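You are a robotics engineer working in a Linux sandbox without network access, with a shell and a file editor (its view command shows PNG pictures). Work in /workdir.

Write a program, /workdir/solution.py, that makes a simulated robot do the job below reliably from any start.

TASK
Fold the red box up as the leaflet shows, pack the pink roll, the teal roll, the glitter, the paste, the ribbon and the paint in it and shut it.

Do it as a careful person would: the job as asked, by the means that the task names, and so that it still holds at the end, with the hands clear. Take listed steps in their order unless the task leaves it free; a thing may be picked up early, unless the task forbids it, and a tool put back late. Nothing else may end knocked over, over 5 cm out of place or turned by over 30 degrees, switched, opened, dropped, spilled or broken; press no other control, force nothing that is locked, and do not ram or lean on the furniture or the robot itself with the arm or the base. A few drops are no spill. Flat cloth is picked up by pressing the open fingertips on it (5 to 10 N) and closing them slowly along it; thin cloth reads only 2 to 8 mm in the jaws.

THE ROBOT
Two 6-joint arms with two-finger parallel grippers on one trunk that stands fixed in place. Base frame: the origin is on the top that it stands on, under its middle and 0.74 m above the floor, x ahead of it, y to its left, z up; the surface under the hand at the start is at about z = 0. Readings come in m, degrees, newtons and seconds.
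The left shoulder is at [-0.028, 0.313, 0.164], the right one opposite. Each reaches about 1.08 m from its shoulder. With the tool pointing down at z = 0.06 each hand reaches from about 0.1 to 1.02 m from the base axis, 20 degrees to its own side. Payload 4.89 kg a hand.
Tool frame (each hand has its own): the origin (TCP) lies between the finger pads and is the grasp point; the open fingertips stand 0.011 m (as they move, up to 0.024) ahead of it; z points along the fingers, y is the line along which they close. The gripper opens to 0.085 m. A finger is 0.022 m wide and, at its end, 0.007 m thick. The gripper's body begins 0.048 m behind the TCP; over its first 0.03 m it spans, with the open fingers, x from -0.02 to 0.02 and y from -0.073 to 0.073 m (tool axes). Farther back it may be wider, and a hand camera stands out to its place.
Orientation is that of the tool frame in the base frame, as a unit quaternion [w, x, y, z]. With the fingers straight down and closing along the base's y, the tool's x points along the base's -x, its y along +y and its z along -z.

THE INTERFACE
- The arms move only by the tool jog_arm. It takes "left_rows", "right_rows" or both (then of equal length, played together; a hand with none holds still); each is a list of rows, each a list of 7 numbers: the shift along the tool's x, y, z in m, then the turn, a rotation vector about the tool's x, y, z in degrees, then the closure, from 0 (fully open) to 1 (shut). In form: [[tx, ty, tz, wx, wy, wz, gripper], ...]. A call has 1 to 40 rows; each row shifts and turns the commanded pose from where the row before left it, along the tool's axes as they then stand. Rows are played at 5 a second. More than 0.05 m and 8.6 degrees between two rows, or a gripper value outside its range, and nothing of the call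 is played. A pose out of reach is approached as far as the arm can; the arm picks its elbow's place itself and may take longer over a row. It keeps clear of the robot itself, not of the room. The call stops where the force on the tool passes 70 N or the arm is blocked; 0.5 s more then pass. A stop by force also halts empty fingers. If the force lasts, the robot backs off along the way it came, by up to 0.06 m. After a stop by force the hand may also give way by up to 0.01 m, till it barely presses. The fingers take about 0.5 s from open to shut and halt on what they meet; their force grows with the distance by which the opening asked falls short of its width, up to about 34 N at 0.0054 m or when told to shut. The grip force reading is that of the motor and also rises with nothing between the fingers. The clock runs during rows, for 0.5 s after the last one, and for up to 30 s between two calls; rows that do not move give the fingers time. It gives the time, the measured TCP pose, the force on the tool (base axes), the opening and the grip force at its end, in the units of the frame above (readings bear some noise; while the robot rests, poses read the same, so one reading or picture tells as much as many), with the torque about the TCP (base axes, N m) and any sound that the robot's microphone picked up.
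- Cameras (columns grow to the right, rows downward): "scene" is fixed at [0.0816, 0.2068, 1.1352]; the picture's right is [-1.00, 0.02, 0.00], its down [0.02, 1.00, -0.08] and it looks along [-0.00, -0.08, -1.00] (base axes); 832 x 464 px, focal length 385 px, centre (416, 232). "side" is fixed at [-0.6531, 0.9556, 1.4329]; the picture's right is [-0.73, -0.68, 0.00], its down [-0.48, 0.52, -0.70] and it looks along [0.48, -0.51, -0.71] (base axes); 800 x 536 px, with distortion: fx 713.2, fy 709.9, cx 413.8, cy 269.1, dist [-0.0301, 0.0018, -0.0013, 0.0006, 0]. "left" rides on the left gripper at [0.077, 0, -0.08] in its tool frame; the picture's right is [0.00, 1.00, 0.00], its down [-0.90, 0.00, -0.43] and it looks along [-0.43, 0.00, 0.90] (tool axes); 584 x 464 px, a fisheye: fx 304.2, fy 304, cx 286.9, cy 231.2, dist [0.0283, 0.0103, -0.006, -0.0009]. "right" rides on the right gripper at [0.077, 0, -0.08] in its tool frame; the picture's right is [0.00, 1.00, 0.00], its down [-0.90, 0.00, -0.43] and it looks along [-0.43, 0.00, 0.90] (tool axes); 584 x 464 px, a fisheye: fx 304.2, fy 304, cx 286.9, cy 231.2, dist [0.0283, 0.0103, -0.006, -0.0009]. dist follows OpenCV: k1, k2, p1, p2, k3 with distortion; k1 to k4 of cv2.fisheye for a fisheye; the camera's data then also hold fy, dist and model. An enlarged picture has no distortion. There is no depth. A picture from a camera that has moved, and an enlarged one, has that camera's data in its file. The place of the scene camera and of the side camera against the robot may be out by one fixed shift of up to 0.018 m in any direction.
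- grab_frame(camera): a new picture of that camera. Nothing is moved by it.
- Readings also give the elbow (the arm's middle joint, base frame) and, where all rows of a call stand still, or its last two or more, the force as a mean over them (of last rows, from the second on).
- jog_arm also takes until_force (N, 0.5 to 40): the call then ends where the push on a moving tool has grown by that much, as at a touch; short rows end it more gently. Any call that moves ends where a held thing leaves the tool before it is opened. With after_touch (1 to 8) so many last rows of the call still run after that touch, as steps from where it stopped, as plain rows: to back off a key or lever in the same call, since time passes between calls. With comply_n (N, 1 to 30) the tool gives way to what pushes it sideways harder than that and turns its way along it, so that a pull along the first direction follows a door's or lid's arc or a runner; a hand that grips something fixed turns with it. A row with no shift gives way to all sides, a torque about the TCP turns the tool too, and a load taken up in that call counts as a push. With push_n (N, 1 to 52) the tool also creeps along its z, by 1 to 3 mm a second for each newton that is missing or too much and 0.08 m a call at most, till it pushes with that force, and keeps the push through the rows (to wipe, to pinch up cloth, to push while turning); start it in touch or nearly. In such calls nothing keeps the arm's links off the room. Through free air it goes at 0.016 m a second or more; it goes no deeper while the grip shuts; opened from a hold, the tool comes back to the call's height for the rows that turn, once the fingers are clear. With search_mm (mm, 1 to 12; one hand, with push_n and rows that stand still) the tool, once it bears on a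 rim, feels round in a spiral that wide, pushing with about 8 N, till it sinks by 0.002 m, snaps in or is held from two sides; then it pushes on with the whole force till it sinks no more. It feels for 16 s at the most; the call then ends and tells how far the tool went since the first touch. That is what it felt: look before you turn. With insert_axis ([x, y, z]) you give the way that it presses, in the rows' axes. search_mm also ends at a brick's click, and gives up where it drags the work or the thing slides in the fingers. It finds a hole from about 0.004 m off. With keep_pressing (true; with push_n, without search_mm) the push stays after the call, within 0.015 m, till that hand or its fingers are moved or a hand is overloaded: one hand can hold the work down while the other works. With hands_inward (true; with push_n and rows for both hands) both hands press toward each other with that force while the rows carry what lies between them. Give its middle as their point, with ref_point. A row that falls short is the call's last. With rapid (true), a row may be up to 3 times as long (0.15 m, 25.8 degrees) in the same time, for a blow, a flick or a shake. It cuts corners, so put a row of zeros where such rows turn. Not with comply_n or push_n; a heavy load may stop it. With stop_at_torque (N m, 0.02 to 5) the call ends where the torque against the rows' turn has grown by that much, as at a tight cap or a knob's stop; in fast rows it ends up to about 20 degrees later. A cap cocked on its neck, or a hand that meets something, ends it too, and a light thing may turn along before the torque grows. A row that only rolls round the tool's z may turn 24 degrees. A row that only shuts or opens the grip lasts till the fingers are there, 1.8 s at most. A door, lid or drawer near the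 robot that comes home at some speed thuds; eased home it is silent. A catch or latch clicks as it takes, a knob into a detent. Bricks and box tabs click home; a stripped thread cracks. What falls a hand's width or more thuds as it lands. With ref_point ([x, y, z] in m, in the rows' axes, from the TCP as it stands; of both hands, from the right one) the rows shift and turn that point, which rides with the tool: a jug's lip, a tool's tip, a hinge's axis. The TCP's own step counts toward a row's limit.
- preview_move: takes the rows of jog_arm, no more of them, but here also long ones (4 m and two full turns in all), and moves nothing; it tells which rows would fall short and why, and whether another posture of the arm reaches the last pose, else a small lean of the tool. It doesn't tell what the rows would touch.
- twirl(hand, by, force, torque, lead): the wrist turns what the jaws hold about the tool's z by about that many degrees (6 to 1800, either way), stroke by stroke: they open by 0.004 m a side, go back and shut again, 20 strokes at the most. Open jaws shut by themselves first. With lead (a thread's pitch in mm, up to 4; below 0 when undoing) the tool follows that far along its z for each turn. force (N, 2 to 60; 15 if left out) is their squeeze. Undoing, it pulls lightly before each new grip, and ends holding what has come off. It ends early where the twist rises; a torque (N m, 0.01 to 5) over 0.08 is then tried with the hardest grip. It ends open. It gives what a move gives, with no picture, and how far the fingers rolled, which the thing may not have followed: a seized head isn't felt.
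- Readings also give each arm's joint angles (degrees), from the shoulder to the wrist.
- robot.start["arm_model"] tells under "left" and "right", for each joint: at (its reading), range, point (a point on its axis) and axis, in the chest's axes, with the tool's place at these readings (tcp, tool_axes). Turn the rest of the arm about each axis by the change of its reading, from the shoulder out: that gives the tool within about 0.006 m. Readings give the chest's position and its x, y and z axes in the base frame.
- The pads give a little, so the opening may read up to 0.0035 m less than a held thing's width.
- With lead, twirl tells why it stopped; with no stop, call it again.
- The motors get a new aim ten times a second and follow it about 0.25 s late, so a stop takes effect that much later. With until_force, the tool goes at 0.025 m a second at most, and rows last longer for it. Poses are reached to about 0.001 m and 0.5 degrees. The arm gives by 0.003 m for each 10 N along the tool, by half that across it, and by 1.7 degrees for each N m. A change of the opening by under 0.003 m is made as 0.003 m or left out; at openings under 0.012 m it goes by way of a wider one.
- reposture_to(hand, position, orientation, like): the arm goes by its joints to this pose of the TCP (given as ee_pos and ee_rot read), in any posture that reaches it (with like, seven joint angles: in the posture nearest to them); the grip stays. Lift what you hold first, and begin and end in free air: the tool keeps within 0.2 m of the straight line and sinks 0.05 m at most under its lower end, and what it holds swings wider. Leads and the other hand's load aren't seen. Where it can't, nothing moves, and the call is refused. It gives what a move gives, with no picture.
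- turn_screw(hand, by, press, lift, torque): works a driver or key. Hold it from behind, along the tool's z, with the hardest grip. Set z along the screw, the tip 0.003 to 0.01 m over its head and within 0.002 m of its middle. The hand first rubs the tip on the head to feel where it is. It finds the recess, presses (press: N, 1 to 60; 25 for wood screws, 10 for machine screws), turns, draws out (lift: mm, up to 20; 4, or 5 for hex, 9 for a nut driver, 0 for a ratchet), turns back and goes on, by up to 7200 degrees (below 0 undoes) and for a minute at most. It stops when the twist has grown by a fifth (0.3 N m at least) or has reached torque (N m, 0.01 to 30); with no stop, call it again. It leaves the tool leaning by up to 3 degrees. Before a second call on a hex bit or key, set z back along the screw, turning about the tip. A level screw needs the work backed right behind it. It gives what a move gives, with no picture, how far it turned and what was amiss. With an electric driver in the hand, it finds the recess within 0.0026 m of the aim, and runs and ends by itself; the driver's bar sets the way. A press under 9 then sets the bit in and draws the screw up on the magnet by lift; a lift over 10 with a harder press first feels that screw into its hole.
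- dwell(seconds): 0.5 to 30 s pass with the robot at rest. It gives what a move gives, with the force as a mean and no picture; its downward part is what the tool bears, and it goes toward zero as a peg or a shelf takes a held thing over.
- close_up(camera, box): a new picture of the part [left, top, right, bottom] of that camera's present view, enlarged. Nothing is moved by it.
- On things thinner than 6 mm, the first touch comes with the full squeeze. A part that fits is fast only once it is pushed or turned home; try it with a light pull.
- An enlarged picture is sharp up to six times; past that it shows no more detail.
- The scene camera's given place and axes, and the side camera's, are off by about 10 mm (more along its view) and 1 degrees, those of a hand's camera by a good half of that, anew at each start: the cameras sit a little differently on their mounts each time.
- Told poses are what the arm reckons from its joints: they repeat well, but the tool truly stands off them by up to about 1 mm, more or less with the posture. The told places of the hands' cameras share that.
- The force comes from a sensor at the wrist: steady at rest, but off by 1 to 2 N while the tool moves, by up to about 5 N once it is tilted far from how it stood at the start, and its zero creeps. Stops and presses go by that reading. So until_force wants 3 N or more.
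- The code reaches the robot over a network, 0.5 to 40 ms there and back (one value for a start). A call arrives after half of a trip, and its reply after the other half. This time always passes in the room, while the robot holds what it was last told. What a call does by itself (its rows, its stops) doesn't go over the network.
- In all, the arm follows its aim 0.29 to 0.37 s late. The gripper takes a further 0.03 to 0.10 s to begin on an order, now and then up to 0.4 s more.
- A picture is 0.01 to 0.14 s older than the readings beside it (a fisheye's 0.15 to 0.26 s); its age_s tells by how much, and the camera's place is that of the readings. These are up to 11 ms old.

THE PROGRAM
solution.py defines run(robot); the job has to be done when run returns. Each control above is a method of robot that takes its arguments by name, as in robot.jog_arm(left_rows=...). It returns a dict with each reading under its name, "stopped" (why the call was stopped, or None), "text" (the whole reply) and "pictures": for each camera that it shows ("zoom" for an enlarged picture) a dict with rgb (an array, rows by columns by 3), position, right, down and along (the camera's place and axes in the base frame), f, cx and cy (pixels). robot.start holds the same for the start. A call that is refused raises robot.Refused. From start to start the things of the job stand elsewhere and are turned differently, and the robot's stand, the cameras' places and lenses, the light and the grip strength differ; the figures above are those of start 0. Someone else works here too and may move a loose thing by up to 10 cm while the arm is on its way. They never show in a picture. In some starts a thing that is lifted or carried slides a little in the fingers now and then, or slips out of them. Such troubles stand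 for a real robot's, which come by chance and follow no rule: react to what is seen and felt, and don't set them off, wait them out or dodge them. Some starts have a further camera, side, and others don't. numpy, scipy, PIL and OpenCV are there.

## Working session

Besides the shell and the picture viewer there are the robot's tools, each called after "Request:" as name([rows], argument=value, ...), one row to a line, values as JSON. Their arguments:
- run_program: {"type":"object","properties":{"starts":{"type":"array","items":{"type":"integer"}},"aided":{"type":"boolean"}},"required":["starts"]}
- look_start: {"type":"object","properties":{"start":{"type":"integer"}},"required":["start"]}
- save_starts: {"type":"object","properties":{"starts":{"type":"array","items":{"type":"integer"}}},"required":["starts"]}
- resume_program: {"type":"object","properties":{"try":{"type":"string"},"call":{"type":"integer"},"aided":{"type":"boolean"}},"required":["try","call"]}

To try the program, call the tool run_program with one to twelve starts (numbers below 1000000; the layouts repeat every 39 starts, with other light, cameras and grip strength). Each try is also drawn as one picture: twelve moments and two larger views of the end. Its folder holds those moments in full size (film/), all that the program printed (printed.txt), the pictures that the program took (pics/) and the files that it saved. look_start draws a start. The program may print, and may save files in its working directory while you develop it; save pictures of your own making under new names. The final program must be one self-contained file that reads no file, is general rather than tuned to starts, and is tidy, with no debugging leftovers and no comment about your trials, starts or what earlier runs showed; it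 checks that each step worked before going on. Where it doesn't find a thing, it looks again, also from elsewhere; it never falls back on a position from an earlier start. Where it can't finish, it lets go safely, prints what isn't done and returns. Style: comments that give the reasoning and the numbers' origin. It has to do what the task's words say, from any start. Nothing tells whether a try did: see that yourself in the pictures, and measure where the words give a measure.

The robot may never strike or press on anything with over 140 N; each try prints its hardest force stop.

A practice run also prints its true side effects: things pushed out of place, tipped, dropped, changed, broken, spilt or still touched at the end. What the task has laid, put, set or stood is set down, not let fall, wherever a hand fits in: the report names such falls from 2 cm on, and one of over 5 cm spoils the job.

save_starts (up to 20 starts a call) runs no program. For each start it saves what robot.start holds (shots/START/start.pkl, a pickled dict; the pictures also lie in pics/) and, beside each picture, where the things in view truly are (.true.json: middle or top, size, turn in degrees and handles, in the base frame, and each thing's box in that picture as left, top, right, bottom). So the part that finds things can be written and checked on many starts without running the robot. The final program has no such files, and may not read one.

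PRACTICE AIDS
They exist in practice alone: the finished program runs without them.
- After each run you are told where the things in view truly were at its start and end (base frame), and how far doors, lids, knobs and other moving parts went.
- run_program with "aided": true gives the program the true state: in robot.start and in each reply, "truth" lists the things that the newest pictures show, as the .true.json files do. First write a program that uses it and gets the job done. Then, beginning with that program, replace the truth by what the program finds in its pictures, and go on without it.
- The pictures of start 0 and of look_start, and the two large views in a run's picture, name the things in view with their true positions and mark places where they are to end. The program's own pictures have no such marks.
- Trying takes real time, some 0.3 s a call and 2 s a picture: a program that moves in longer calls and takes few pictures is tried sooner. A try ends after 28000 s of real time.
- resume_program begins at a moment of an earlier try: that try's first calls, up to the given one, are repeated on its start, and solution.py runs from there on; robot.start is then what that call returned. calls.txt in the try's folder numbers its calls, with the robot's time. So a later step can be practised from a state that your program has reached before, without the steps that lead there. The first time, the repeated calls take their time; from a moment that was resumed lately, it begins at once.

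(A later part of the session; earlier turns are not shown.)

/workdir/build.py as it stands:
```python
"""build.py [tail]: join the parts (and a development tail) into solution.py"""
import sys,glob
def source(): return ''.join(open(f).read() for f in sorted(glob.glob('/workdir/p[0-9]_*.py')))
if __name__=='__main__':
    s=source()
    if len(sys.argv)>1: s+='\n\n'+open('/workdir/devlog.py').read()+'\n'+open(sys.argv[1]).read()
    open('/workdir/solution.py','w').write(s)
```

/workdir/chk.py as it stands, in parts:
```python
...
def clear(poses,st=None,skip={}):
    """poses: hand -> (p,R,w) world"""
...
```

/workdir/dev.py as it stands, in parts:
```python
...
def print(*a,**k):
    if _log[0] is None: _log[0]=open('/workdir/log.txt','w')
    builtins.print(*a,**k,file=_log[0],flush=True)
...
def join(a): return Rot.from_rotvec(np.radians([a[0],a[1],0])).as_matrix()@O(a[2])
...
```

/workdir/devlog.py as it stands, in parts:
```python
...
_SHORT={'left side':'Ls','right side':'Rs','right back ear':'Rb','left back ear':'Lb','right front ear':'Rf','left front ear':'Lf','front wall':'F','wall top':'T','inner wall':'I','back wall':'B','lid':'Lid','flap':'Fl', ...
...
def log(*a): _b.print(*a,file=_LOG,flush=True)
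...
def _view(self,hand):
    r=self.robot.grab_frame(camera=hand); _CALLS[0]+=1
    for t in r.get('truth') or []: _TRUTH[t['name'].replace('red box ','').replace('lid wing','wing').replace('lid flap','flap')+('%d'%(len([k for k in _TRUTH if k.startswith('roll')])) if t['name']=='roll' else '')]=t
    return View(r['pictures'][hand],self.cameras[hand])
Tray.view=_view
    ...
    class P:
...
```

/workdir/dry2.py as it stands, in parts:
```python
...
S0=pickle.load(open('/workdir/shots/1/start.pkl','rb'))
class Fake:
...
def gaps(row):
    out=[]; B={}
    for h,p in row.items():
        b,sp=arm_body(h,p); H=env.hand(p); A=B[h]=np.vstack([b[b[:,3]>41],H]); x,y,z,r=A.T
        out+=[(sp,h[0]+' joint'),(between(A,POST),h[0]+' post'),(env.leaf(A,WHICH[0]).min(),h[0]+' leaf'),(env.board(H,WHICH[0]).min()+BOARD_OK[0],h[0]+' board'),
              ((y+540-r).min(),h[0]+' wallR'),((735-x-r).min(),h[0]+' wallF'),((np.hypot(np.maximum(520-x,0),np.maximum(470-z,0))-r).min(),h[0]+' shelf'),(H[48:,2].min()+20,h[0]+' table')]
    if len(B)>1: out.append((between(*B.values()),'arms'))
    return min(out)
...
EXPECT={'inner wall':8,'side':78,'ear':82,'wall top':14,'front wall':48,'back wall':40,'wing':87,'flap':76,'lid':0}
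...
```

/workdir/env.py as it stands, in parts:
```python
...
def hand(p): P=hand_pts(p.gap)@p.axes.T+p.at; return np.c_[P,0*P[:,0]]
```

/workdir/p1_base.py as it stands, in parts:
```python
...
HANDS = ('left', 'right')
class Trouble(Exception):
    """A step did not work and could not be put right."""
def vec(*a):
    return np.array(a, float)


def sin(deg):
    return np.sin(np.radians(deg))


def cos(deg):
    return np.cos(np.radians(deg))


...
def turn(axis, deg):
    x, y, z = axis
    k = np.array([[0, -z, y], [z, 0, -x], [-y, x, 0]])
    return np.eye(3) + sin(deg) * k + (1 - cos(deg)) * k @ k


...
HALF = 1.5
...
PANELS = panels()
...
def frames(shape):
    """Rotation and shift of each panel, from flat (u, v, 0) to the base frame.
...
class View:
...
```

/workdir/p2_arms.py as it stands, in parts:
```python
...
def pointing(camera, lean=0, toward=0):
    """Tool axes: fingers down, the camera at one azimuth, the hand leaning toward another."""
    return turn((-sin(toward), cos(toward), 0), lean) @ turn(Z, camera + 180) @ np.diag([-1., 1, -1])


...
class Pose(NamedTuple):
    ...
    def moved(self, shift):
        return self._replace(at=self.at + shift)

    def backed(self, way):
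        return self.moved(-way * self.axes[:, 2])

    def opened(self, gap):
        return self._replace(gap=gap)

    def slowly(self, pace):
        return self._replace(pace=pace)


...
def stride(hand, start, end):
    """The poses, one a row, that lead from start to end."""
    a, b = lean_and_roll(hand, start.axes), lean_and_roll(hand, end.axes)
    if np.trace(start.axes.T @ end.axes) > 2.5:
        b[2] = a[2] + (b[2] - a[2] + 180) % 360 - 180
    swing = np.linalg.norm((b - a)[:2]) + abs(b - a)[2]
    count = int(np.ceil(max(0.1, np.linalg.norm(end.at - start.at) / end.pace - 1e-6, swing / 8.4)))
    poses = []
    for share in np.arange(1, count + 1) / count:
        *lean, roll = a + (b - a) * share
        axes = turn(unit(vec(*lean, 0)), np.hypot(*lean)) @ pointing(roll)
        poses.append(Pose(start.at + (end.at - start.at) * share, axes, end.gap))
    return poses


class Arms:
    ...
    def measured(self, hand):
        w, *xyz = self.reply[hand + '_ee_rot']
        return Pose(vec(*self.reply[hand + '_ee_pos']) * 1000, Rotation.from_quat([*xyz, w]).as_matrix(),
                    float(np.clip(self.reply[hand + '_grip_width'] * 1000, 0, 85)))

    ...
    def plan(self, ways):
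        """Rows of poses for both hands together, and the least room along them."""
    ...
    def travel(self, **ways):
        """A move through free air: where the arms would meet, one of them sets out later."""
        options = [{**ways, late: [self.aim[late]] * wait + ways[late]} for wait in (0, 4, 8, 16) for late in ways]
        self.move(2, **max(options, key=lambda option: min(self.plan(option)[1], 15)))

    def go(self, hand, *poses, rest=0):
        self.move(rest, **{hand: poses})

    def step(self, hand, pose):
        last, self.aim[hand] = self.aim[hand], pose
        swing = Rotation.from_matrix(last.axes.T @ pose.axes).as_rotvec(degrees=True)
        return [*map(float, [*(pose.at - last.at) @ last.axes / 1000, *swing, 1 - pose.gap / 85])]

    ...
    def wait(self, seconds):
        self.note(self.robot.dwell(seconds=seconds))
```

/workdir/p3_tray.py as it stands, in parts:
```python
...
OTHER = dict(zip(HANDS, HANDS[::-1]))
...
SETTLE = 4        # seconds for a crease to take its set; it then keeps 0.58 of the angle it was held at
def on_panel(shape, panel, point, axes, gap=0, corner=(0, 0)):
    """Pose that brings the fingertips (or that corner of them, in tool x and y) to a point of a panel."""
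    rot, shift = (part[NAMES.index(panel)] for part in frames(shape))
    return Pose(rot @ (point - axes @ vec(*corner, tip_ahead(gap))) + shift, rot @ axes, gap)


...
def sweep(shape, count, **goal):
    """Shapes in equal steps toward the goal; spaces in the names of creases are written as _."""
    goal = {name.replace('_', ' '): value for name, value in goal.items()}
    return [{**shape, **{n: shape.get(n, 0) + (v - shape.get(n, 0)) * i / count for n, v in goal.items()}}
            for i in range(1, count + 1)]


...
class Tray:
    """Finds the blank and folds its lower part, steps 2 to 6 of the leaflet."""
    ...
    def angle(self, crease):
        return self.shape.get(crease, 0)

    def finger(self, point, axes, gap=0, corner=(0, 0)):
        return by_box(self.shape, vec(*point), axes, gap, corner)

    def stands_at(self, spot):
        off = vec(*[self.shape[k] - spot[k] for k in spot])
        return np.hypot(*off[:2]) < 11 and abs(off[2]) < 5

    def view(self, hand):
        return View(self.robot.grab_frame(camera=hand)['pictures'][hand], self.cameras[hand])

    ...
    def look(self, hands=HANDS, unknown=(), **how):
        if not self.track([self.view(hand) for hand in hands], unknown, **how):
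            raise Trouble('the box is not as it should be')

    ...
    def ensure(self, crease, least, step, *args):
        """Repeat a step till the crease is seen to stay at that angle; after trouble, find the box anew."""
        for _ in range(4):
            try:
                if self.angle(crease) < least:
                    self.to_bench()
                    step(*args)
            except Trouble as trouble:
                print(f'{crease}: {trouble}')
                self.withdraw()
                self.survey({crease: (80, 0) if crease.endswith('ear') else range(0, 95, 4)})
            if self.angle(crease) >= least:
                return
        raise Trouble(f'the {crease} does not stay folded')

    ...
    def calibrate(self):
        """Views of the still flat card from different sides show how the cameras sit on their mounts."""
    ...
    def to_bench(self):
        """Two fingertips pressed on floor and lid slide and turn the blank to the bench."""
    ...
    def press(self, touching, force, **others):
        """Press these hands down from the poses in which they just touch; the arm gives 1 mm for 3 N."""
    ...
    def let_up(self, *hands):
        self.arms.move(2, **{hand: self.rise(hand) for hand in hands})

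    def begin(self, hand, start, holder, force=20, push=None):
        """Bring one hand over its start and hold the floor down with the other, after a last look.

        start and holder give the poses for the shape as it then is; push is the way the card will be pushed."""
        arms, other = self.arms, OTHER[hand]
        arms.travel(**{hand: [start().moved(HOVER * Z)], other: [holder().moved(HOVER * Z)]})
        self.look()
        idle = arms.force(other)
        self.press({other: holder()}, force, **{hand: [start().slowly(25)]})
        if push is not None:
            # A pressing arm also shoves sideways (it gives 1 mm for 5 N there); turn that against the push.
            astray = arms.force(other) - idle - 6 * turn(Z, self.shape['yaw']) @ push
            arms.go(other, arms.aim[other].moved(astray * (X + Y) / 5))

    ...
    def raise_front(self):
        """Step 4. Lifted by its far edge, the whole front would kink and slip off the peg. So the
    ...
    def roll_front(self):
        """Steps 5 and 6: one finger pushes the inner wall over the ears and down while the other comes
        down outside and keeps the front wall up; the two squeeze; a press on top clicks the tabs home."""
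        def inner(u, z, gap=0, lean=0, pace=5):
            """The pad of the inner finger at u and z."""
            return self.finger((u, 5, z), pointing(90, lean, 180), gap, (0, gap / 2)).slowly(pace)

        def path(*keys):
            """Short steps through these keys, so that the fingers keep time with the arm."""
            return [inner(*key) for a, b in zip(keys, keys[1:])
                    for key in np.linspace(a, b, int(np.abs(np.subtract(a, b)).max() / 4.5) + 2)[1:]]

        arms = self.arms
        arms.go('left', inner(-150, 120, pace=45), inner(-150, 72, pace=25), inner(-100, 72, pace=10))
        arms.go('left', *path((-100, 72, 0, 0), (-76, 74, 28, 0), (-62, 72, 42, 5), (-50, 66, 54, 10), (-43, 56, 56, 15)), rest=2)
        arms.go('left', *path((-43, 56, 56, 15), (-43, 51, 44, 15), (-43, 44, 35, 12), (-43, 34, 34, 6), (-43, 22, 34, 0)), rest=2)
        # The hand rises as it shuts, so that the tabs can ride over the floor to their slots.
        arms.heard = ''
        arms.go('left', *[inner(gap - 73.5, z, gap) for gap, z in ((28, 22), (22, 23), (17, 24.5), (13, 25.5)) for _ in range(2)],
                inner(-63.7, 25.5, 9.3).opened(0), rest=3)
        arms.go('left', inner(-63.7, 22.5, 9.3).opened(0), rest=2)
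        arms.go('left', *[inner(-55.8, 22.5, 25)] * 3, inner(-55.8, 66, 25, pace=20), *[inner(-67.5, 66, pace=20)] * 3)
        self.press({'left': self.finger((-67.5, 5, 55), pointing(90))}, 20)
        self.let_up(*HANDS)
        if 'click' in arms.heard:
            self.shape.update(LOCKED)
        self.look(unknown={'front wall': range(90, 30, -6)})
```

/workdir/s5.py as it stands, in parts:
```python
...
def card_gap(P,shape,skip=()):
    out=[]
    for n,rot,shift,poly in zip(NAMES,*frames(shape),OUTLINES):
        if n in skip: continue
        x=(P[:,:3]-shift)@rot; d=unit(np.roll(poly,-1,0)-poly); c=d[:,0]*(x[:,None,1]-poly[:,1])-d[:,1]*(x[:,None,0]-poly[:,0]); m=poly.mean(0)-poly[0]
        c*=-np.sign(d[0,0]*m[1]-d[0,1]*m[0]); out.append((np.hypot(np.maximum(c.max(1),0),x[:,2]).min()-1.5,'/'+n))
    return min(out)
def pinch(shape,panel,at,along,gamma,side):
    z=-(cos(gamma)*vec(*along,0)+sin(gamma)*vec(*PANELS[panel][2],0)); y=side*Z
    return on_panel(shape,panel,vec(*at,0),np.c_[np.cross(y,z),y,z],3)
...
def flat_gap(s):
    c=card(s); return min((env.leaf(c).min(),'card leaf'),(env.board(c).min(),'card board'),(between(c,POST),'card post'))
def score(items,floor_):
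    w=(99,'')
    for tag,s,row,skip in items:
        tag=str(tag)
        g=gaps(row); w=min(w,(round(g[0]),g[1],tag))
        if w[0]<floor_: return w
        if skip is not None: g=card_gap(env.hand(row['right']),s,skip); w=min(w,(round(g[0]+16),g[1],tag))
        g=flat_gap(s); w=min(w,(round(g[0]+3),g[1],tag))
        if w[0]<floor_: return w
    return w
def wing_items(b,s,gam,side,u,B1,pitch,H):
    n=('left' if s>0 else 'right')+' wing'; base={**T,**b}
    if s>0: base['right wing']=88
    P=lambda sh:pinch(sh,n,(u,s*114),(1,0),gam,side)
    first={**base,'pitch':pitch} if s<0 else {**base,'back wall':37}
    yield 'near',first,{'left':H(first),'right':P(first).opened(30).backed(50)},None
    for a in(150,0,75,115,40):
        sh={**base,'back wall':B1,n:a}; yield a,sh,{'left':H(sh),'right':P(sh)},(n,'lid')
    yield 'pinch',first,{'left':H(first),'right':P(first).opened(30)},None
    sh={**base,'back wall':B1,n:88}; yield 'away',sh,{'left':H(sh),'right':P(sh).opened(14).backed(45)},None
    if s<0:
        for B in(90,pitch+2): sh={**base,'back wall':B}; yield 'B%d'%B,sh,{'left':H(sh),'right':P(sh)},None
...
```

```bash
cd /workdir && sed -i "s/(u,s\*114)/(u,s*110)/; s/round(g\[0\]+16)/round(g[0]+OFF[0])/; s/^def score/OFF=[16]\ndef score/" s5.py && cat > s6.py <<'E'
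from s5 import *
OFF[0]=60
def flap_items(b,gam,along,side,v,B0,B1,top,H):
    base={**T,**b,'left wing':88,'right wing':88}; P=lambda sh:pinch(sh,'flap',(280,v),(0,along),gam,side)
    for a in(top,0,top*.5,top*.75,top*.25):
        sh={**base,'back wall':B0+(B1-B0)*a/top,'flap':a}; yield a,sh,{'left':H(sh),'right':P(sh)},('flap','lid')
    sh={**base,'back wall':B0}; yield 'near',sh,{'left':H(sh),'right':P(sh).opened(30).backed(45)},()
    sh={**base,'back wall':B0,'flap':75}; yield 'away',sh,{'left':H(sh),'right':P(sh).opened(14).backed(45)},None
def squeeze_items(b,B,side,skew,H):
    sh={**T,**b,'left wing':88,'right wing':88,'back wall':B}
    for a,gap in((30,44),(-35,8)):
        z=turn(Z,skew)@-X; y=side*Z; yield 'sq%d'%a,sh,{'left':H(sh),'right':on_panel(sh,'lid',vec(255.4+a,0,gap/2-2),np.c_[np.cross(y,z),y,z],gap)},None
if __name__=='__main__':
  if sys.argv[1]=='a':
    for gam in(42,46,50):
      for side in(1,-1):
        for pitch in(20,26):
            print(gam,side,pitch,[score(wing_items(dict(zip(('x','y','yaw'),b)),-1,gam,side,223,55,pitch,hold),-99) for b in((277,51,-7),(284,56,-3),(270,45,-12),(284,45,-12),(255,55,-5))])
    for yaw in(-50,-65,-75,-85,-95):
      for x,y in((230,60),(255,65),(255,45),(280,65)):
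        print(yaw,x,y,[score(wing_items(dict(x=x,y=y,yaw=yaw),1,46,side,223,B,0,hold),-99) for side in(1,-1) for B in(45,60)])
  else:
    rng=np.random.default_rng(1); res=[]; import time; t=time.time(); OFF[0]=18
    while time.time()-t<150:
        b=dict(x=255,y=60,yaw=-85) if rng.random()<.5 else dict(x=rng.choice([235,255,275]),y=55,yaw=rng.choice([-8,-20]))
        a=(rng.integers(35,91),rng.choice([1,-1]),rng.choice([1,-1]),rng.choice([-40,-20,0,20,40]),38,rng.integers(22,45),rng.integers(120,150))
        w=score(flap_items(b,*a,hold),10)
        if w[0]>=10: res.append((w,*map(int,(*b.values(),*a))))
    for k in(True,False):
        for x in sorted([r for r in res if (r[3]==-85)==k],key=lambda x:-x[0][0]-x[-1]/3)[:10]: print(x)
    for b in((255,60,-85),(255,55,-8),(235,55,-20),(275,55,-8)):
        for B in(38,55): print(b,B,[(side,sk,score(squeeze_items(dict(zip(('x','y','yaw'),b)),B,side,sk,hold),-99)[:2]) for side in(1,-1) for sk in(-25,0,25)])
E
(python3 s6.py a > /tmp/a.txt 2>&1 & python3 s6.py b > /tmp/b.txt 2>&1; wait); cat /tmp/a.txt /tmp/b.txt | tr -d "'"
```

```text
42 1 20 [(23, r wallF, near), (-10, r wallF, near), (-4, r wallR, near), (-4, r wallR, near), (26, card leaf, B22)]
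42 1 26 [(26, r shelf, 150), (13, r wallF, near), (2, r wallR, near), (2, r wallR, near), (24, l post, near)]
42 -1 20 [(23, r wallF, near), (-10, r wallF, near), (-4, r wallR, near), (-4, r wallR, near), (26, card leaf, B22)]
42 -1 26 [(26, r joint, 40), (13, r wallF, near), (2, r wallR, near), (2, r wallR, near), (24, l post, near)]
46 1 20 [(18, r wallR, near), (6, r wallF, near), (-15, r wallR, near), (-15, r wallR, near), (26, card leaf, B22)]
46 1 26 [(21, r wallR, near), (23, card leaf, B28), (-9, r wallR, near), (-9, r wallR, near), (24, l post, near)]
46 -1 20 [(18, r wallR, near), (6, r wallF, near), (-15, r wallR, near), (-15, r wallR, near), (24, r joint, 40)]
46 -1 26 [(21, r wallR, near), (23, card leaf, B28), (-9, r wallR, near), (-9, r wallR, near), (24, l post, near)]
50 1 20 [(6, r wallR, near), (18, r leaf, 150), (-24, r wallR, near), (-25, r wallR, near), (21, r wallR, near)]
50 1 26 [(10, r wallR, near), (18, r leaf, 150), (-18, r wallR, near), (-19, r wallR, near), (24, l post, pinch)]
50 -1 20 [(6, r wallR, near), (18, r leaf, 150), (-24, r wallR, near), (-25, r wallR, near), (21, r joint, 40)]
50 -1 26 [(10, r wallR, near), (18, r leaf, 150), (-18, r wallR, near), (-19, r wallR, near), (21, r joint, 40)]
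-50 230 60 [(-48, r wallF, near), (-48, r wallF, near), (-48, r wallF, near), (-48, r wallF, near)]
-50 255 65 [(-72, r wallF, near), (-72, r wallF, near), (-72, r wallF, near), (-72, r wallF, near)]
-50 255 45 [(-71, r wallF, near), (-71, r wallF, near), (-71, r wallF, near), (-71, r wallF, near)]
-50 280 65 [(-96, r wallF, near), (-96, r wallF, near), (-96, r wallF, near), (-96, r wallF, near)]
-65 230 60 [(-12, r wallF, near), (-12, r wallF, near), (-12, r wallF, near), (-12, r wallF, near)]
-65 255 65 [(-37, r wallF, near), (-37, r wallF, near), (-37, r wallF, near), (-37, r wallF, near)]
-65 255 45 [(-37, r wallF, near), (-37, r wallF, near), (-37, r wallF, near), (-37, r wallF, near)]
-65 280 65 [(-62, r wallF, near), (-62, r wallF, near), (-62, r wallF, near), (-62, r wallF, near)]
-75 230 60 [(19, r joint, 150), (10, r shelf, 40), (19, r joint, 150), (10, r shelf, 40)]
-75 255 65 [(4, r wallF, near), (4, r wallF, near), (4, r wallF, near), (4, r wallF, near)]
-75 255 45 [(4, r wallF, near), (4, r wallF, near), (4, r wallF, near), (4, r wallF, near)]
-75 280 65 [(-21, r wallF, near), (-21, r wallF, near), (-21, r wallF, near), (-21, r wallF, near)]
-85 230 60 [(13, r wallR, 115), (20, r shelf, 40), (13, r wallR, 115), (19, r joint, 0)]
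-85 255 65 [(24, r joint, 150), (12, r shelf, 40), (24, r joint, 150), (12, r shelf, 40)]
-85 255 45 [(11, r joint, 150), (12, r shelf, 40), (11, r joint, 150), (12, r shelf, 40)]
-85 280 65 [(33, r joint, 150), (6, r shelf, 40), (33, r joint, 150), (6, r shelf, 40)]
-95 230 60 [(-5, r wallR, 115), (18, r wallR, near), (-5, r wallR, 115), (11, r joint, 0)]
-95 255 65 [(12, r wallR, 115), (22, r wallR, near), (12, r wallR, 115), (11, r joint, 0)]
-95 255 45 [(2, r wallR, 115), (5, r wallR, near), (2, r wallR, 115), (5, r wallR, near)]
-95 280 65 [(22, r wallR, near), (15, r shelf, 40), (22, r wallR, near), (11, r joint, 0)]
((32, /flap, near), 255, 60, -85, 41, 1, 1, -40, 38, 39, 121)
((29, /left wing, 125), 255, 60, -85, 41, 1, 1, -40, 38, 42, 125)
((28, r wallR, near), 255, 60, -85, 43, 1, 1, -40, 38, 42, 127)
((20, r shelf, away), 255, 60, -85, 42, 1, 1, 0, 38, 28, 149)
((28, /left wing, 124), 255, 60, -85, 40, 1, 1, -40, 38, 40, 124)
((28, r wallR, near), 255, 60, -85, 43, 1, 1, -40, 38, 40, 123)
((20, r wallR, near), 255, 60, -85, 46, 1, 1, -40, 38, 34, 144)
((18, /left wing, 148), 255, 60, -85, 35, 1, 1, 20, 38, 33, 148)
((18, /left wing, 148), 255, 60, -85, 39, 1, 1, 0, 38, 26, 148)
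((18, /left wing, 147), 255, 60, -85, 37, 1, 1, -40, 38, 37, 147)
((37, /flap, near), 255, 55, -20, 58, -1, -1, 20, 38, 38, 132)
((36, /flap, near), 235, 55, -20, 57, -1, -1, 40, 38, 28, 133)
((36, /flap, near), 255, 55, -20, 56, -1, -1, 20, 38, 37, 130)
((31, /right back ear, 145), 255, 55, -20, 61, -1, -1, 20, 38, 22, 145)
((36, /flap, near), 255, 55, -20, 57, -1, -1, 20, 38, 36, 130)
((32, arms, 140), 235, 55, -20, 61, -1, -1, 20, 38, 29, 140)
((35, /flap, near), 275, 55, -20, 54, -1, -1, 40, 38, 40, 131)
((36, /flap, near), 275, 55, -20, 56, -1, -1, 20, 38, 37, 127)
((35, /flap, near), 275, 55, -20, 55, -1, -1, 40, 38, 33, 129)
((35, /flap, near), 255, 55, -20, 54, -1, -1, 40, 38, 25, 129)
(255, 60, -85) 38 [(1, -25, (-79, r post)), (1, 0, (16, r joint)), (1, 25, (18, r wallR)), (-1, -25, (-79, r post)), (-1, 0, (20, r joint)), (-1, 25, (18, r wallR))]
(255, 60, -85) 55 [(1, -25, (-14, r joint)), (1, 0, (37, r wallR)), (1, 25, (45, l table)), (-1, -25, (-14, r joint)), (-1, 0, (-11, r joint)), (-1, 25, (10, r joint))]
(255, 55, -8) 38 [(1, -25, (16, r shelf)), (1, 0, (-6, r wallF)), (1, 25, (-18, r wallF)), (-1, -25, (16, r shelf)), (-1, 0, (-6, r wallF)), (-1, 25, (-18, r wallF))]
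(255, 55, -8) 55 [(1, -25, (11, r shelf)), (1, 0, (-35, r shelf)), (1, 25, (-31, r shelf)), (-1, -25, (11, r shelf)), (-1, 0, (-35, r shelf)), (-1, 25, (-31, r shelf))]
(235, 55, -20) 38 [(1, -25, (45, l table)), (1, 0, (2, r shelf)), (1, 25, (9, r shelf)), (-1, -25, (45, l table)), (-1, 0, (2, r shelf)), (-1, 25, (9, r shelf))]
(235, 55, -20) 55 [(1, -25, (35, r shelf)), (1, 0, (-22, r shelf)), (1, 25, (-34, r shelf)), (-1, -25, (35, r shelf)), (-1, 0, (-22, r shelf)), (-1, 25, (-34, r shelf))]
(275, 55, -8) 38 [(1, -25, (11, r wallF)), (1, 0, (-26, r wallF)), (1, 25, (-36, r wallF)), (-1, -25, (11, r wallF)), (-1, 0, (-26, r wallF)), (-1, 25, (-36, r wallF))]
(275, 55, -8) 55 [(1, -25, (5, r shelf)), (1, 0, (-38, r shelf)), (1, 25, (-34, r shelf)), (-1, -25, (5, r shelf)), (-1, 0, (-38, r shelf)), (-1, 25, (-34, r shelf))]
```

```bash
cd /workdir && cat > p4_lid.py <<'E'


# ---------------------------------------------------------------- the lid
# Where the box is put for each part of the lid, so that the right hand's swing clears walls and shelf.
ALONG, ACROSS = dict(x=262, y=55, yaw=-4), dict(x=262, y=65, yaw=-84)
KEEPS = 0.586      # share of the angle that a crease keeps after it was held there


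def pinch(shape, crease):
    """The right hand's pose on a wing or the flap. It comes in aslant to the crease, so that it stays
    clear of the lid when the part is bent far over."""
    if crease == 'flap':
        at, along, slant = vec(280, -40, 0), Y, 42
    else:
        at, along, slant = vec(223, 110 * PANELS[crease][2][1], 0), X, 45
    z = -cos(slant) * along - sin(slant) * vec(*PANELS[crease][2], 0)
    return on_panel(shape, crease, at, np.c_[np.cross(Z, z), Z, z], 3).opened(0)


class Box(Tray):
    """Steps 7 to 9. The left hand holds the box by its front wall, the right one folds."""

    def holding(self):
        return self.arms.aim['left'].gap == 0 and 5 < self.arms.measured('left').gap < 14

    def handle(self):
        return self.finger((-68.3, 0, 18), pointing(90), 9)

    def take(self):
        if self.holding():
            return
        self.arms.travel(left=[self.handle().opened(30).moved(90 * Z)], right=self.right_aside())
        self.look(['left'])
        grip = self.handle().opened(30)
        self.arms.go('left', grip.moved(45 * Z), grip.slowly(15), grip.opened(0), rest=3)
        if not self.holding():
            raise Trouble('the front wall is not in the fingers')

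    def let_go(self):
        if self.holding():
            loose = self.arms.aim['left'].opened(24)
            self.arms.go('left', loose, loose, loose, loose.moved(45 * Z).slowly(15), loose.moved(100 * Z))

    def right_aside(self):
        aim = self.arms.aim['right']
        return [aim.moved(Z * max(0, 200 - aim.at[2])), Pose(vec(450, -230, 250), pointing(-40), 30)]

    def steer(self, count, pinched=None, **goal):
        """Lead the held box to the goal in so many rows; the right hand goes along with what it pinches."""
        shapes, grip = sweep(self.shape, count, **goal), self.arms.aim['left']
        was, there = (part[0] for part in frames(self.shape))
        floors = [(rots[0] @ was.T, shifts[0]) for rots, shifts in map(frames, shapes)]
        ways = {'left': [Pose(rot @ (grip.at - there) + shift, rot @ grip.axes) for rot, shift in floors]}
        if pinched:
            ways['right'] = [pinch(shape, pinched) for shape in shapes]
        self.arms.move(**ways)
        self.shape = shapes[-1]

    def carry(self, spot, pitch=0):
        self.take()
        if pitch or not self.stands_at(spot):
            way = max(np.hypot(self.shape['x'] - spot['x'], self.shape['y'] - spot['y']) / 12,
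                      abs(self.shape['yaw'] - spot['yaw']) / 6, pitch / 5)
            self.steer(int(way) + 1, **spot, pitch=pitch)

    def fold_pinched(self, crease, peak):
        """Step 8 for one part. A lid that still lies flat is tipped up with the box, so that
        a finger gets under it, and its back wall is raised first (step 7)."""
        arms, flat = self.arms, self.angle('back wall') < 20
        if not self.stands_at(ALONG if crease == 'right wing' else ACROSS):
            arms.travel(right=self.right_aside())
        self.carry(ALONG if crease == 'right wing' else ACROSS, 26 - self.angle('back wall') if flat else 0)

        def before():
            return pinch(self.shape, crease).opened(30).backed(50)

        arms.travel(right=[arms.aim['right'].moved(25 * Z), before().moved(30 * Z), before()])
        self.look(unknown={'back wall': self.angle('back wall') + np.arange(-12, 13, 3)})
        arms.go('right', before(), before().backed(-50).slowly(15), pinch(self.shape, crease), rest=3)
        if flat:
            self.steer(6, crease, pitch=0, back_wall=26)
            self.steer(10, crease, back_wall=90)
            arms.wait(SETTLE - 1)
            self.steer(5, crease, back_wall=55)
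        self.steer(19, crease, back_wall=40 if crease == 'flap' else 48, **{crease: peak})
        arms.wait(SETTLE)
        self.steer(9, crease, back_wall=45, **{crease: peak * KEEPS})
        loose = arms.aim['right'].opened(16)
        arms.go('right', loose, loose, loose, loose.backed(50).slowly(15), rest=2)
        self.look(unknown={'back wall': range(0, 64, 3), crease: range(0, 110, 6)})

    def squeeze_flap(self):
        """Squeezed flat against the lid, the flap springs back to some 100 degrees. Only past 99 does
        its edge swing down inside the front wall when the lid is shut."""
        def over(angle, extra=0):
            """One finger on the flap, 36 mm from its crease; the other passes just under the lid."""
            gap = 36 * sin(angle) + 5 + extra
            z = turn(Z, 12) @ -X
            point = vec(255.4 + 36 * cos(angle) + 1.5 * sin(angle) + extra, 0, gap / 2 - 3.5 - extra / 2)
            return on_panel(self.shape, 'lid', point, np.c_[np.cross(Z, z), Z, z], gap)

        arms = self.arms
        self.carry(ACROSS)
        start = over(self.angle('flap'), 6)
        arms.travel(right=[start.backed(50).moved(30 * Z), start.backed(35)])
        self.look(unknown={'back wall': self.angle('back wall') + np.arange(-9, 10, 3)})
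        arms.go('right', over(self.angle('flap'), 6).slowly(15), *map(over, np.arange(self.angle('flap'), 166, 7)),
                over(170).opened(0), rest=2)
        arms.wait(SETTLE)
        arms.go('right', *map(over, np.arange(160, 90, -12)), over(95, 6).backed(40).slowly(15), rest=2)
        self.look(unknown={'back wall': range(21, 64, 3), 'flap': range(60, 120, 5)})

    def shut(self):
        """Step 9. Pushed near its crease, the lid first takes the back wall upright and then swings down."""
        arms = self.arms
        if not self.stands_at(ALONG):
            arms.travel(right=self.right_aside())
            self.carry(ALONG)
        self.let_go()
        axes = pointing(-60, 58, -58)

        def behind(wall, lid, gap=0):
            shape = {**self.shape, 'back wall': wall, 'lid': lid}
            rot = turn(Y, -wall - lid)
            # The corner of the fingertips that is nearest to the lid does the pushing.
            corner = np.sign((rot @ Z) @ axes[:, :2]) * (11, 7)
            point = vec(122.5 + np.interp(lid, (30, 90), (45, 80)), -62, -HALF - gap)
            return on_panel(shape, 'lid', point, rot.T @ axes, corner=corner)

        def holder():
            return self.finger((-78, 30, 53.5), pointing(180, 8, 180))

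        def start():
            return behind(self.angle('back wall'), self.angle('lid'), 14)

        arms.travel(left=[holder().moved(60 * Z)], right=[start().backed(70).moved(-40 * Y)])
        self.look(unknown={'back wall': range(21, 64, 3)})
        self.press({'left': holder()}, 24, right=[start().backed(40), start().slowly(15)])
        arms.heard = ''
        arms.go('right', *[behind(wall, 0) for wall in np.linspace(self.angle('back wall'), 90, 9)], rest=2)
        for part in ((6, 37), (42, 61), (64, 76), (79, 86), (88, 93)):
            arms.go('right', *[behind(90, lid) for lid in range(*part, 6 if part[0] < 60 else 3)], rest=2)
            self.view('right'); self.view('left')
        arms.wait(SETTLE)
        arms.go('right', arms.aim['right'].moved(15 * Z).slowly(4), rest=2)
        self.view('right')
        self.let_up(*HANDS)
        self.shape.update({'back wall': 90, 'left back ear': 90, 'right back ear': 90})
        self.look(unknown={'lid': range(90, 20, -5), 'back wall': range(90, 40, -5)})
E
python3 - <<'E'
s=open('/workdir/p3_tray.py').read()
s=s.replace("""                    self.to_bench()
                    step(*args)""","""                    step(*args)""")
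s=s.replace("""        arms, other = self.arms, OTHER[hand]
        arms.travel(""","""        arms, other = self.arms, OTHER[hand]
        self.to_bench()
        arms.travel(""")
s=s.replace("""        self.look(unknown={'front wall': range(90, 30, -6)})""","""        self.look(unknown={'front wall': range(90, 30, -6)})""")
open('/workdir/p3_tray.py','w').write(s)
E
cat > dry3.py <<'E'
from s5 import *
import dry2
EXPECT.update({'wing':88,'back wall':45,'flap':74})
class F2(Fake): pass
Box.holding=lambda s: s.arms.aim['left'].gap==0 and s.arms.aim['left'].at[2]<70
def _look(self,hands=HANDS,unknown=(),**k):
    for n in unknown:
        if n=='back wall' and self.angle(n)>20: self.shape[n]=BREST[0]
Tray.look=_look; BREST=[40]; J=[0]
_m=Arms.move
def move(self,rest=0,**ways):
    import sys
    rows,room=self.plan(ways); f=sys._getframe(1)
    while f.f_code.co_name in('go','press','begin','_press','_swing','let_up','travel'): f=f.f_back
    name=f.f_code.co_name; ln=f.f_lineno
    if name=='steer': name='steer<'+f.f_back.f_code.co_name; ln=f.f_back.f_lineno
    w=min(((*gaps(r),i) for i,r in enumerate(rows))); c={h:min((*card_gap(env.hand(r[h]),J[0].shape),i) for i,r in enumerate(rows)) for h in ways if not name.startswith('steer')}
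    if name.startswith('steer<carry'):
        sh=sys._getframe(1).f_locals['shapes']; c={'right':min((*card_gap(env.hand(rows[0]['right']),s),i) for i,s in enumerate(sh)),'card':min((*flat_gap(s),i) for i,s in enumerate(sh))}
    print('%-22s %d rows %2d guard %3d | %3d %-8s @%d |'%(name,ln,len(rows),room,*w),' '.join('%s %d%s@%d'%(h[0],*x) for h,x in c.items()))
    self.aim=dict(rows[-1]); self.robot.t+=0.5+0.2*(len(rows)+rest)
Arms.move=move
if __name__=='__main__':
    r=Fake(S0); j=J[0]=Box(r); j.shape=dict(T,x=279,y=51,yaw=-7)
    j.arms.aim={'left':j.finger((-67.5,5,106),pointing(90)),'right':j.finger((35,25,106),pointing(0,22,0))}
    j.fold_pinched('right wing',150); j.fold_pinched('left wing',150); j.fold_pinched('flap',125); j.squeeze_flap(); j.shape['flap']=102; j.shut(); print(r.t)
E
python3 dry3.py
```

```text
fold_pinched           846 rows 10 guard  27 |  27 r shelf  @9 | r 90/left back ear@0
take                   807 rows  2 guard  27 |  27 r shelf  @0 | l 55/inner wall@0 r 226/right side@0
take                   810 rows  5 guard  27 |  27 r shelf  @0 | l -1/wall top@4
steer<carry            839 rows  6 guard  27 |  26 l post   @5 | r 143/right wing@5 c 27card leaf@5
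fold_pinched           852 rows 21 guard -43 | -43 r shelf  @6 | r 30/right wing@20
fold_pinched           854 rows  6 guard  27 |  26 l post   @0 | r -1/right wing@5
steer<fold_pinched     856 rows  6 guard  34 |  30 l post   @0 | 
steer<fold_pinched     857 rows 10 guard  49 |  45 l table  @0 | 
steer<fold_pinched     859 rows  9 guard  51 |  45 l table  @0 | 
steer<fold_pinched     860 rows 38 guard  27 |  24 r leaf   @37 | 
steer<fold_pinched     862 rows 18 guard  33 |  32 r shelf  @2 | 
fold_pinched           864 rows  7 guard  51 |  45 l table  @0 | r 6/right wing@3
fold_pinched           846 rows 19 guard  27 |  27 r shelf  @18 | r 34/right wing@0
steer<carry            839 rows 14 guard  27 |  27 r shelf  @0 | r 96/flap@12 c 27card board@10
fold_pinched           852 rows 23 guard -39 | -43 r shelf  @7 | r 30/left wing@22
fold_pinched           854 rows  6 guard  48 |  42 r shelf  @0 | r -1/left wing@5
steer<fold_pinched     860 rows 38 guard  25 |  25 r wallR  @33 | 
steer<fold_pinched     862 rows 18 guard  25 |  25 r wallR  @4 | 
fold_pinched           864 rows  7 guard  51 |  45 l table  @0 | r 6/left wing@3
fold_pinched           852 rows 18 guard  33 |  32 r shelf  @8 | r 14/flap@17
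fold_pinched           854 rows  6 guard  49 |  44 r wallR  @0 | r -1/flap@5
steer<fold_pinched     860 rows 20 guard  51 |  45 l table  @0 | 
steer<fold_pinched     862 rows  9 guard  51 |  45 l table  @0 | 
fold_pinched           864 rows  7 guard  12 |  12 r shelf  @6 | r 6/flap@3
squeeze_flap           880 rows 13 guard   9 |   1 r wallR  @11 | r 23/flap@3
squeeze_flap           882 rows 18 guard  20 |  14 r wallR  @0 | r -1/flap@16
squeeze_flap           885 rows 10 guard  13 |  13 r wallR  @9 | r -1/flap@6
shut                   892 rows 23 guard  13 |  13 r wallR  @0 | r 56/lid@0
steer<carry            839 rows 14 guard  27 |  27 r shelf  @0 | r 121/lid@10 c 27card board@2
let_go                 817 rows  8 guard  27 |  27 r shelf  @0 | l 7/front wall@0
shut                   911 rows 12 guard   1 |  -4 r shelf  @2 | l 59/front wall@11 r 63/lid@9
shut                   913 rows  7 guard  13 |  27 r table  @4 | r 5/lid@4 l 0/wall top@6
shut                   915 rows  9 guard  23 |  38 r table  @0 | r -1/lid@1
shut                   917 rows  6 guard  50 |  47 l post   @0 | r 4/right wing@0
shut                   917 rows  4 guard  49 |  47 l post   @0 | r 15/right wing@0
shut                   917 rows  4 guard  48 |  47 l post   @0 | r 21/right wing@0
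shut                   917 rows  3 guard  41 |  39 r board  @2 | r 16/right side@2
shut                   917 rows  2 guard  33 |  24 r board  @1 | r 8/right side@1
shut                   920 rows  4 guard  41 |  27 r board  @0 | r 11/right side@0
shut                   922 rows  3 guard  48 |  39 r board  @0 | l 6/wall top@0 r 24/right side@0
150.19999999999996
```

```bash
cd /workdir && python3 - <<'E'
s=open('p2_arms.py').read()
s=s.replace("""    if np.trace(start.axes.T @ end.axes) > 2.5:
        b[2] = a[2] + (b[2] - a[2] + 180) % 360 - 180
    swing = np.linalg.norm((b - a)[:2]) + abs(b - a)[2]
""","""    swing = np.degrees(Rotation.from_matrix(start.axes.T @ end.axes).magnitude())
    if swing < 40:
        b[2] = a[2] + (b[2] - a[2] + 180) % 360 - 180
    if swing > 8.4:
        swing = np.linalg.norm((b - a)[:2]) + abs(b - a)[2]
""")
open('p2_arms.py','w').write(s)
s=open('p4_lid.py').read()
s=s.replace("return [aim.moved(Z * max(0, 200 - aim.at[2])), Pose(vec(450, -230, 250), pointing(-40), 30)]","return [aim.moved(Z * max(0, 150 - aim.at[2])), Pose(vec(450, -260, 150), pointing(-40), 30)]")
s=s.replace("arms.travel(right=[arms.aim['right'].moved(25 * Z), before().moved(30 * Z), before()])","arms.travel(right=[before().moved(20 * Z), before()])")
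s=s.replace("dict(x=262, y=65, yaw=-84)","dict(x=262, y=80, yaw=-84)")
s=s.replace("[start.backed(50).moved(30 * Z), start.backed(35)]","[start.backed(25).moved(30 * Z), start.backed(25)]").replace("over(95, 6).backed(40)","over(95, 6).backed(30)").replace("turn(Z, 12) @ -X","turn(Z, 6) @ -X")
s=s.replace("self.steer(19, crease,","self.steer(20, crease,")
s=s.replace("loose.backed(50).slowly(15)","loose.backed(42).slowly(15)")
open('p4_lid.py','w').write(s)
E
python3 dry3.py; sed -i 's/BREST=\[40\]/import os; BREST=[int(os.environ.get("B",40))]/' dry3.py; for b in 33 52; do echo B $b; B=$b python3 dry3.py | awk -F'|' '{split($2,a," "); if (a[1]<18) print}'; done
```

```text
fold_pinched           848 rows  9 guard  45 |  50 arms     @0 | r 70/right side@3
take                   809 rows  2 guard  51 |  51 r shelf  @0 | l 55/inner wall@0 r 185/right wing@0
take                   812 rows  5 guard  51 |  45 l table  @4 | l -1/wall top@4
steer<carry            841 rows  6 guard  27 |  26 l post   @5 | r 124/right wing@5 c 27card leaf@5
fold_pinched           854 rows 20 guard  26 |  26 l post   @0 | r 30/right wing@19
fold_pinched           856 rows  6 guard  27 |  26 l post   @0 | r -1/right wing@5
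steer<fold_pinched     858 rows  6 guard  34 |  30 l post   @0 | 
steer<fold_pinched     859 rows 10 guard  49 |  45 l table  @0 | 
steer<fold_pinched     861 rows  5 guard  51 |  45 l table  @0 | 
steer<fold_pinched     862 rows 20 guard  27 |  24 r leaf   @19 | 
steer<fold_pinched     864 rows  9 guard  33 |  33 r shelf  @1 | 
fold_pinched           866 rows  6 guard  51 |  45 l table  @0 | r 6/right wing@3
fold_pinched           848 rows 19 guard  51 |  45 l table  @0 | r 23/right wing@2
steer<carry            841 rows 14 guard  44 |  35 l leaf   @10 | r 81/right wing@6 c 35card board@10
fold_pinched           854 rows 22 guard  28 |  28 r shelf  @17 | r 30/left wing@21
fold_pinched           856 rows  6 guard  44 |  38 l leaf   @0 | r -1/left wing@5
steer<fold_pinched     862 rows 20 guard  33 |  33 r wallR  @17 | 
steer<fold_pinched     864 rows  9 guard  33 |  33 r wallR  @2 | 
fold_pinched           866 rows  6 guard  44 |  38 l leaf   @0 | r 6/left wing@3
fold_pinched           854 rows 17 guard  44 |  38 l leaf   @0 | r 5/flap@12
fold_pinched           856 rows  6 guard  44 |  38 l leaf   @0 | r -1/flap@5
steer<fold_pinched     862 rows 20 guard  44 |  38 l leaf   @0 | 
steer<fold_pinched     864 rows  9 guard  44 |  38 l leaf   @0 | 
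fold_pinched           866 rows  6 guard  17 |  17 r shelf  @5 | r 6/flap@3
squeeze_flap           882 rows 13 guard  18 |  18 r shelf  @0 | r 20/flap@5
squeeze_flap           884 rows 17 guard  28 |  28 r wallR  @0 | r -1/flap@12
squeeze_flap           887 rows  9 guard  27 |  27 r wallR  @8 | r -1/flap@1
shut                   894 rows 23 guard  27 |  27 r wallR  @0 | r 32/lid@0
steer<carry            841 rows 14 guard  48 |  35 l leaf   @2 | r 81/right wing@6 c 35card board@2
let_go                 819 rows  8 guard  51 |  45 l table  @0 | l 7/front wall@0
shut                   913 rows 12 guard  40 |  40 r wallR  @8 | l 59/front wall@11 r 63/lid@9
shut                   915 rows  7 guard  13 |  27 r table  @4 | r 5/lid@4 l 0/wall top@6
shut                   917 rows  9 guard  23 |  38 r table  @0 | r -1/lid@1
shut                   919 rows  6 guard  50 |  47 l post   @0 | r 4/right wing@0
shut                   919 rows  4 guard  49 |  47 l post   @0 | r 15/right wing@0
shut                   919 rows  4 guard  48 |  47 l post   @0 | r 21/right wing@0
shut                   919 rows  3 guard  41 |  39 r board  @2 | r 16/right side@2
shut                   919 rows  2 guard  33 |  24 r board  @1 | r 8/right side@1
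shut                   922 rows  4 guard  41 |  27 r board  @0 | r 11/right side@0
shut                   924 rows  3 guard  48 |  39 r board  @0 | l 6/wall top@0 r 24/right side@0
136.79999999999995
B 33
fold_pinched           866 rows  6 guard  17 |  17 r shelf  @5 | r 6/flap@3
squeeze_flap           882 rows 14 guard   0 |   0 r wallR  @12 | r 21/flap@4
squeeze_flap           884 rows 17 guard   5 |   5 r wallR  @0 | r -1/flap@12
squeeze_flap           887 rows  9 guard   3 |   3 r wallR  @8 | r -1/flap@1
shut                   894 rows 24 guard   5 |   3 r wallR  @0 | r 33/lid@0
shut                   915 rows  7 guard   2 |  17 r table  @4 | r 4/lid@4 l 0/wall top@6
137.2
B 52
fold_pinched           854 rows 22 guard   1 |   1 r shelf  @19 | r 30/left wing@21
fold_pinched           856 rows  6 guard  22 |  14 r shelf  @0 | r -1/left wing@5
fold_pinched           866 rows  6 guard  17 |  17 r shelf  @5 | r 6/flap@3
squeeze_flap           882 rows 12 guard  25 |  16 r shelf  @0 | r 0/flap@2
136.39999999999995
```

```bash
cd /workdir && python3 - <<'E'
d=open('devlog.py').read()
d=d.replace("    return View(r['pictures'][hand],self.cameras[hand])","""    if _sys._getframe(1).f_code.co_name not in('look','<listcomp>','survey','calibrate'): log('  #%d SEE'%_CALLS[0],hand,' '.join('%s=%.0f'%(k,_TRUTH[n]['now']) for n,k in _SHORT.items() if n in _TRUTH)); _TRUTH.clear()
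    return View(r['pictures'][hand],self.cameras[hand])""")
d=d.replace("'let_up','travel')","'let_up','travel','steer')")
open('devlog.py','w').write(d)
E
cat > t1.py <<'E'
def first_half(j):
    j.calibrate()
    for h in HANDS: j.ensure(h+' side',65,j.fold_side,h)
    for e,s in(('front','left'),('front','right'),('back','right'),('back','left')): j.ensure(f'{s} {e} ear',60,j.fold_ear,s,e)
    j.raise_front()
    if j.angle('front wall')<84: raise Trouble('front')
def second_half(j):
    j.fold_pinched('right wing',150); j.fold_pinched('left wing',150); j.fold_pinched('flap',125); j.squeeze_flap(); j.shut()
def run(robot):
    j=Box(robot)
    try: first_half(j); second_half(j)
    except Trouble as t:
        log('TROUBLE',t); print('TROUBLE',t); j.view('left'); j.view('right')
E
python3 build.py t1.py && python3 -c "import solution"
```

```text
(no output)
```

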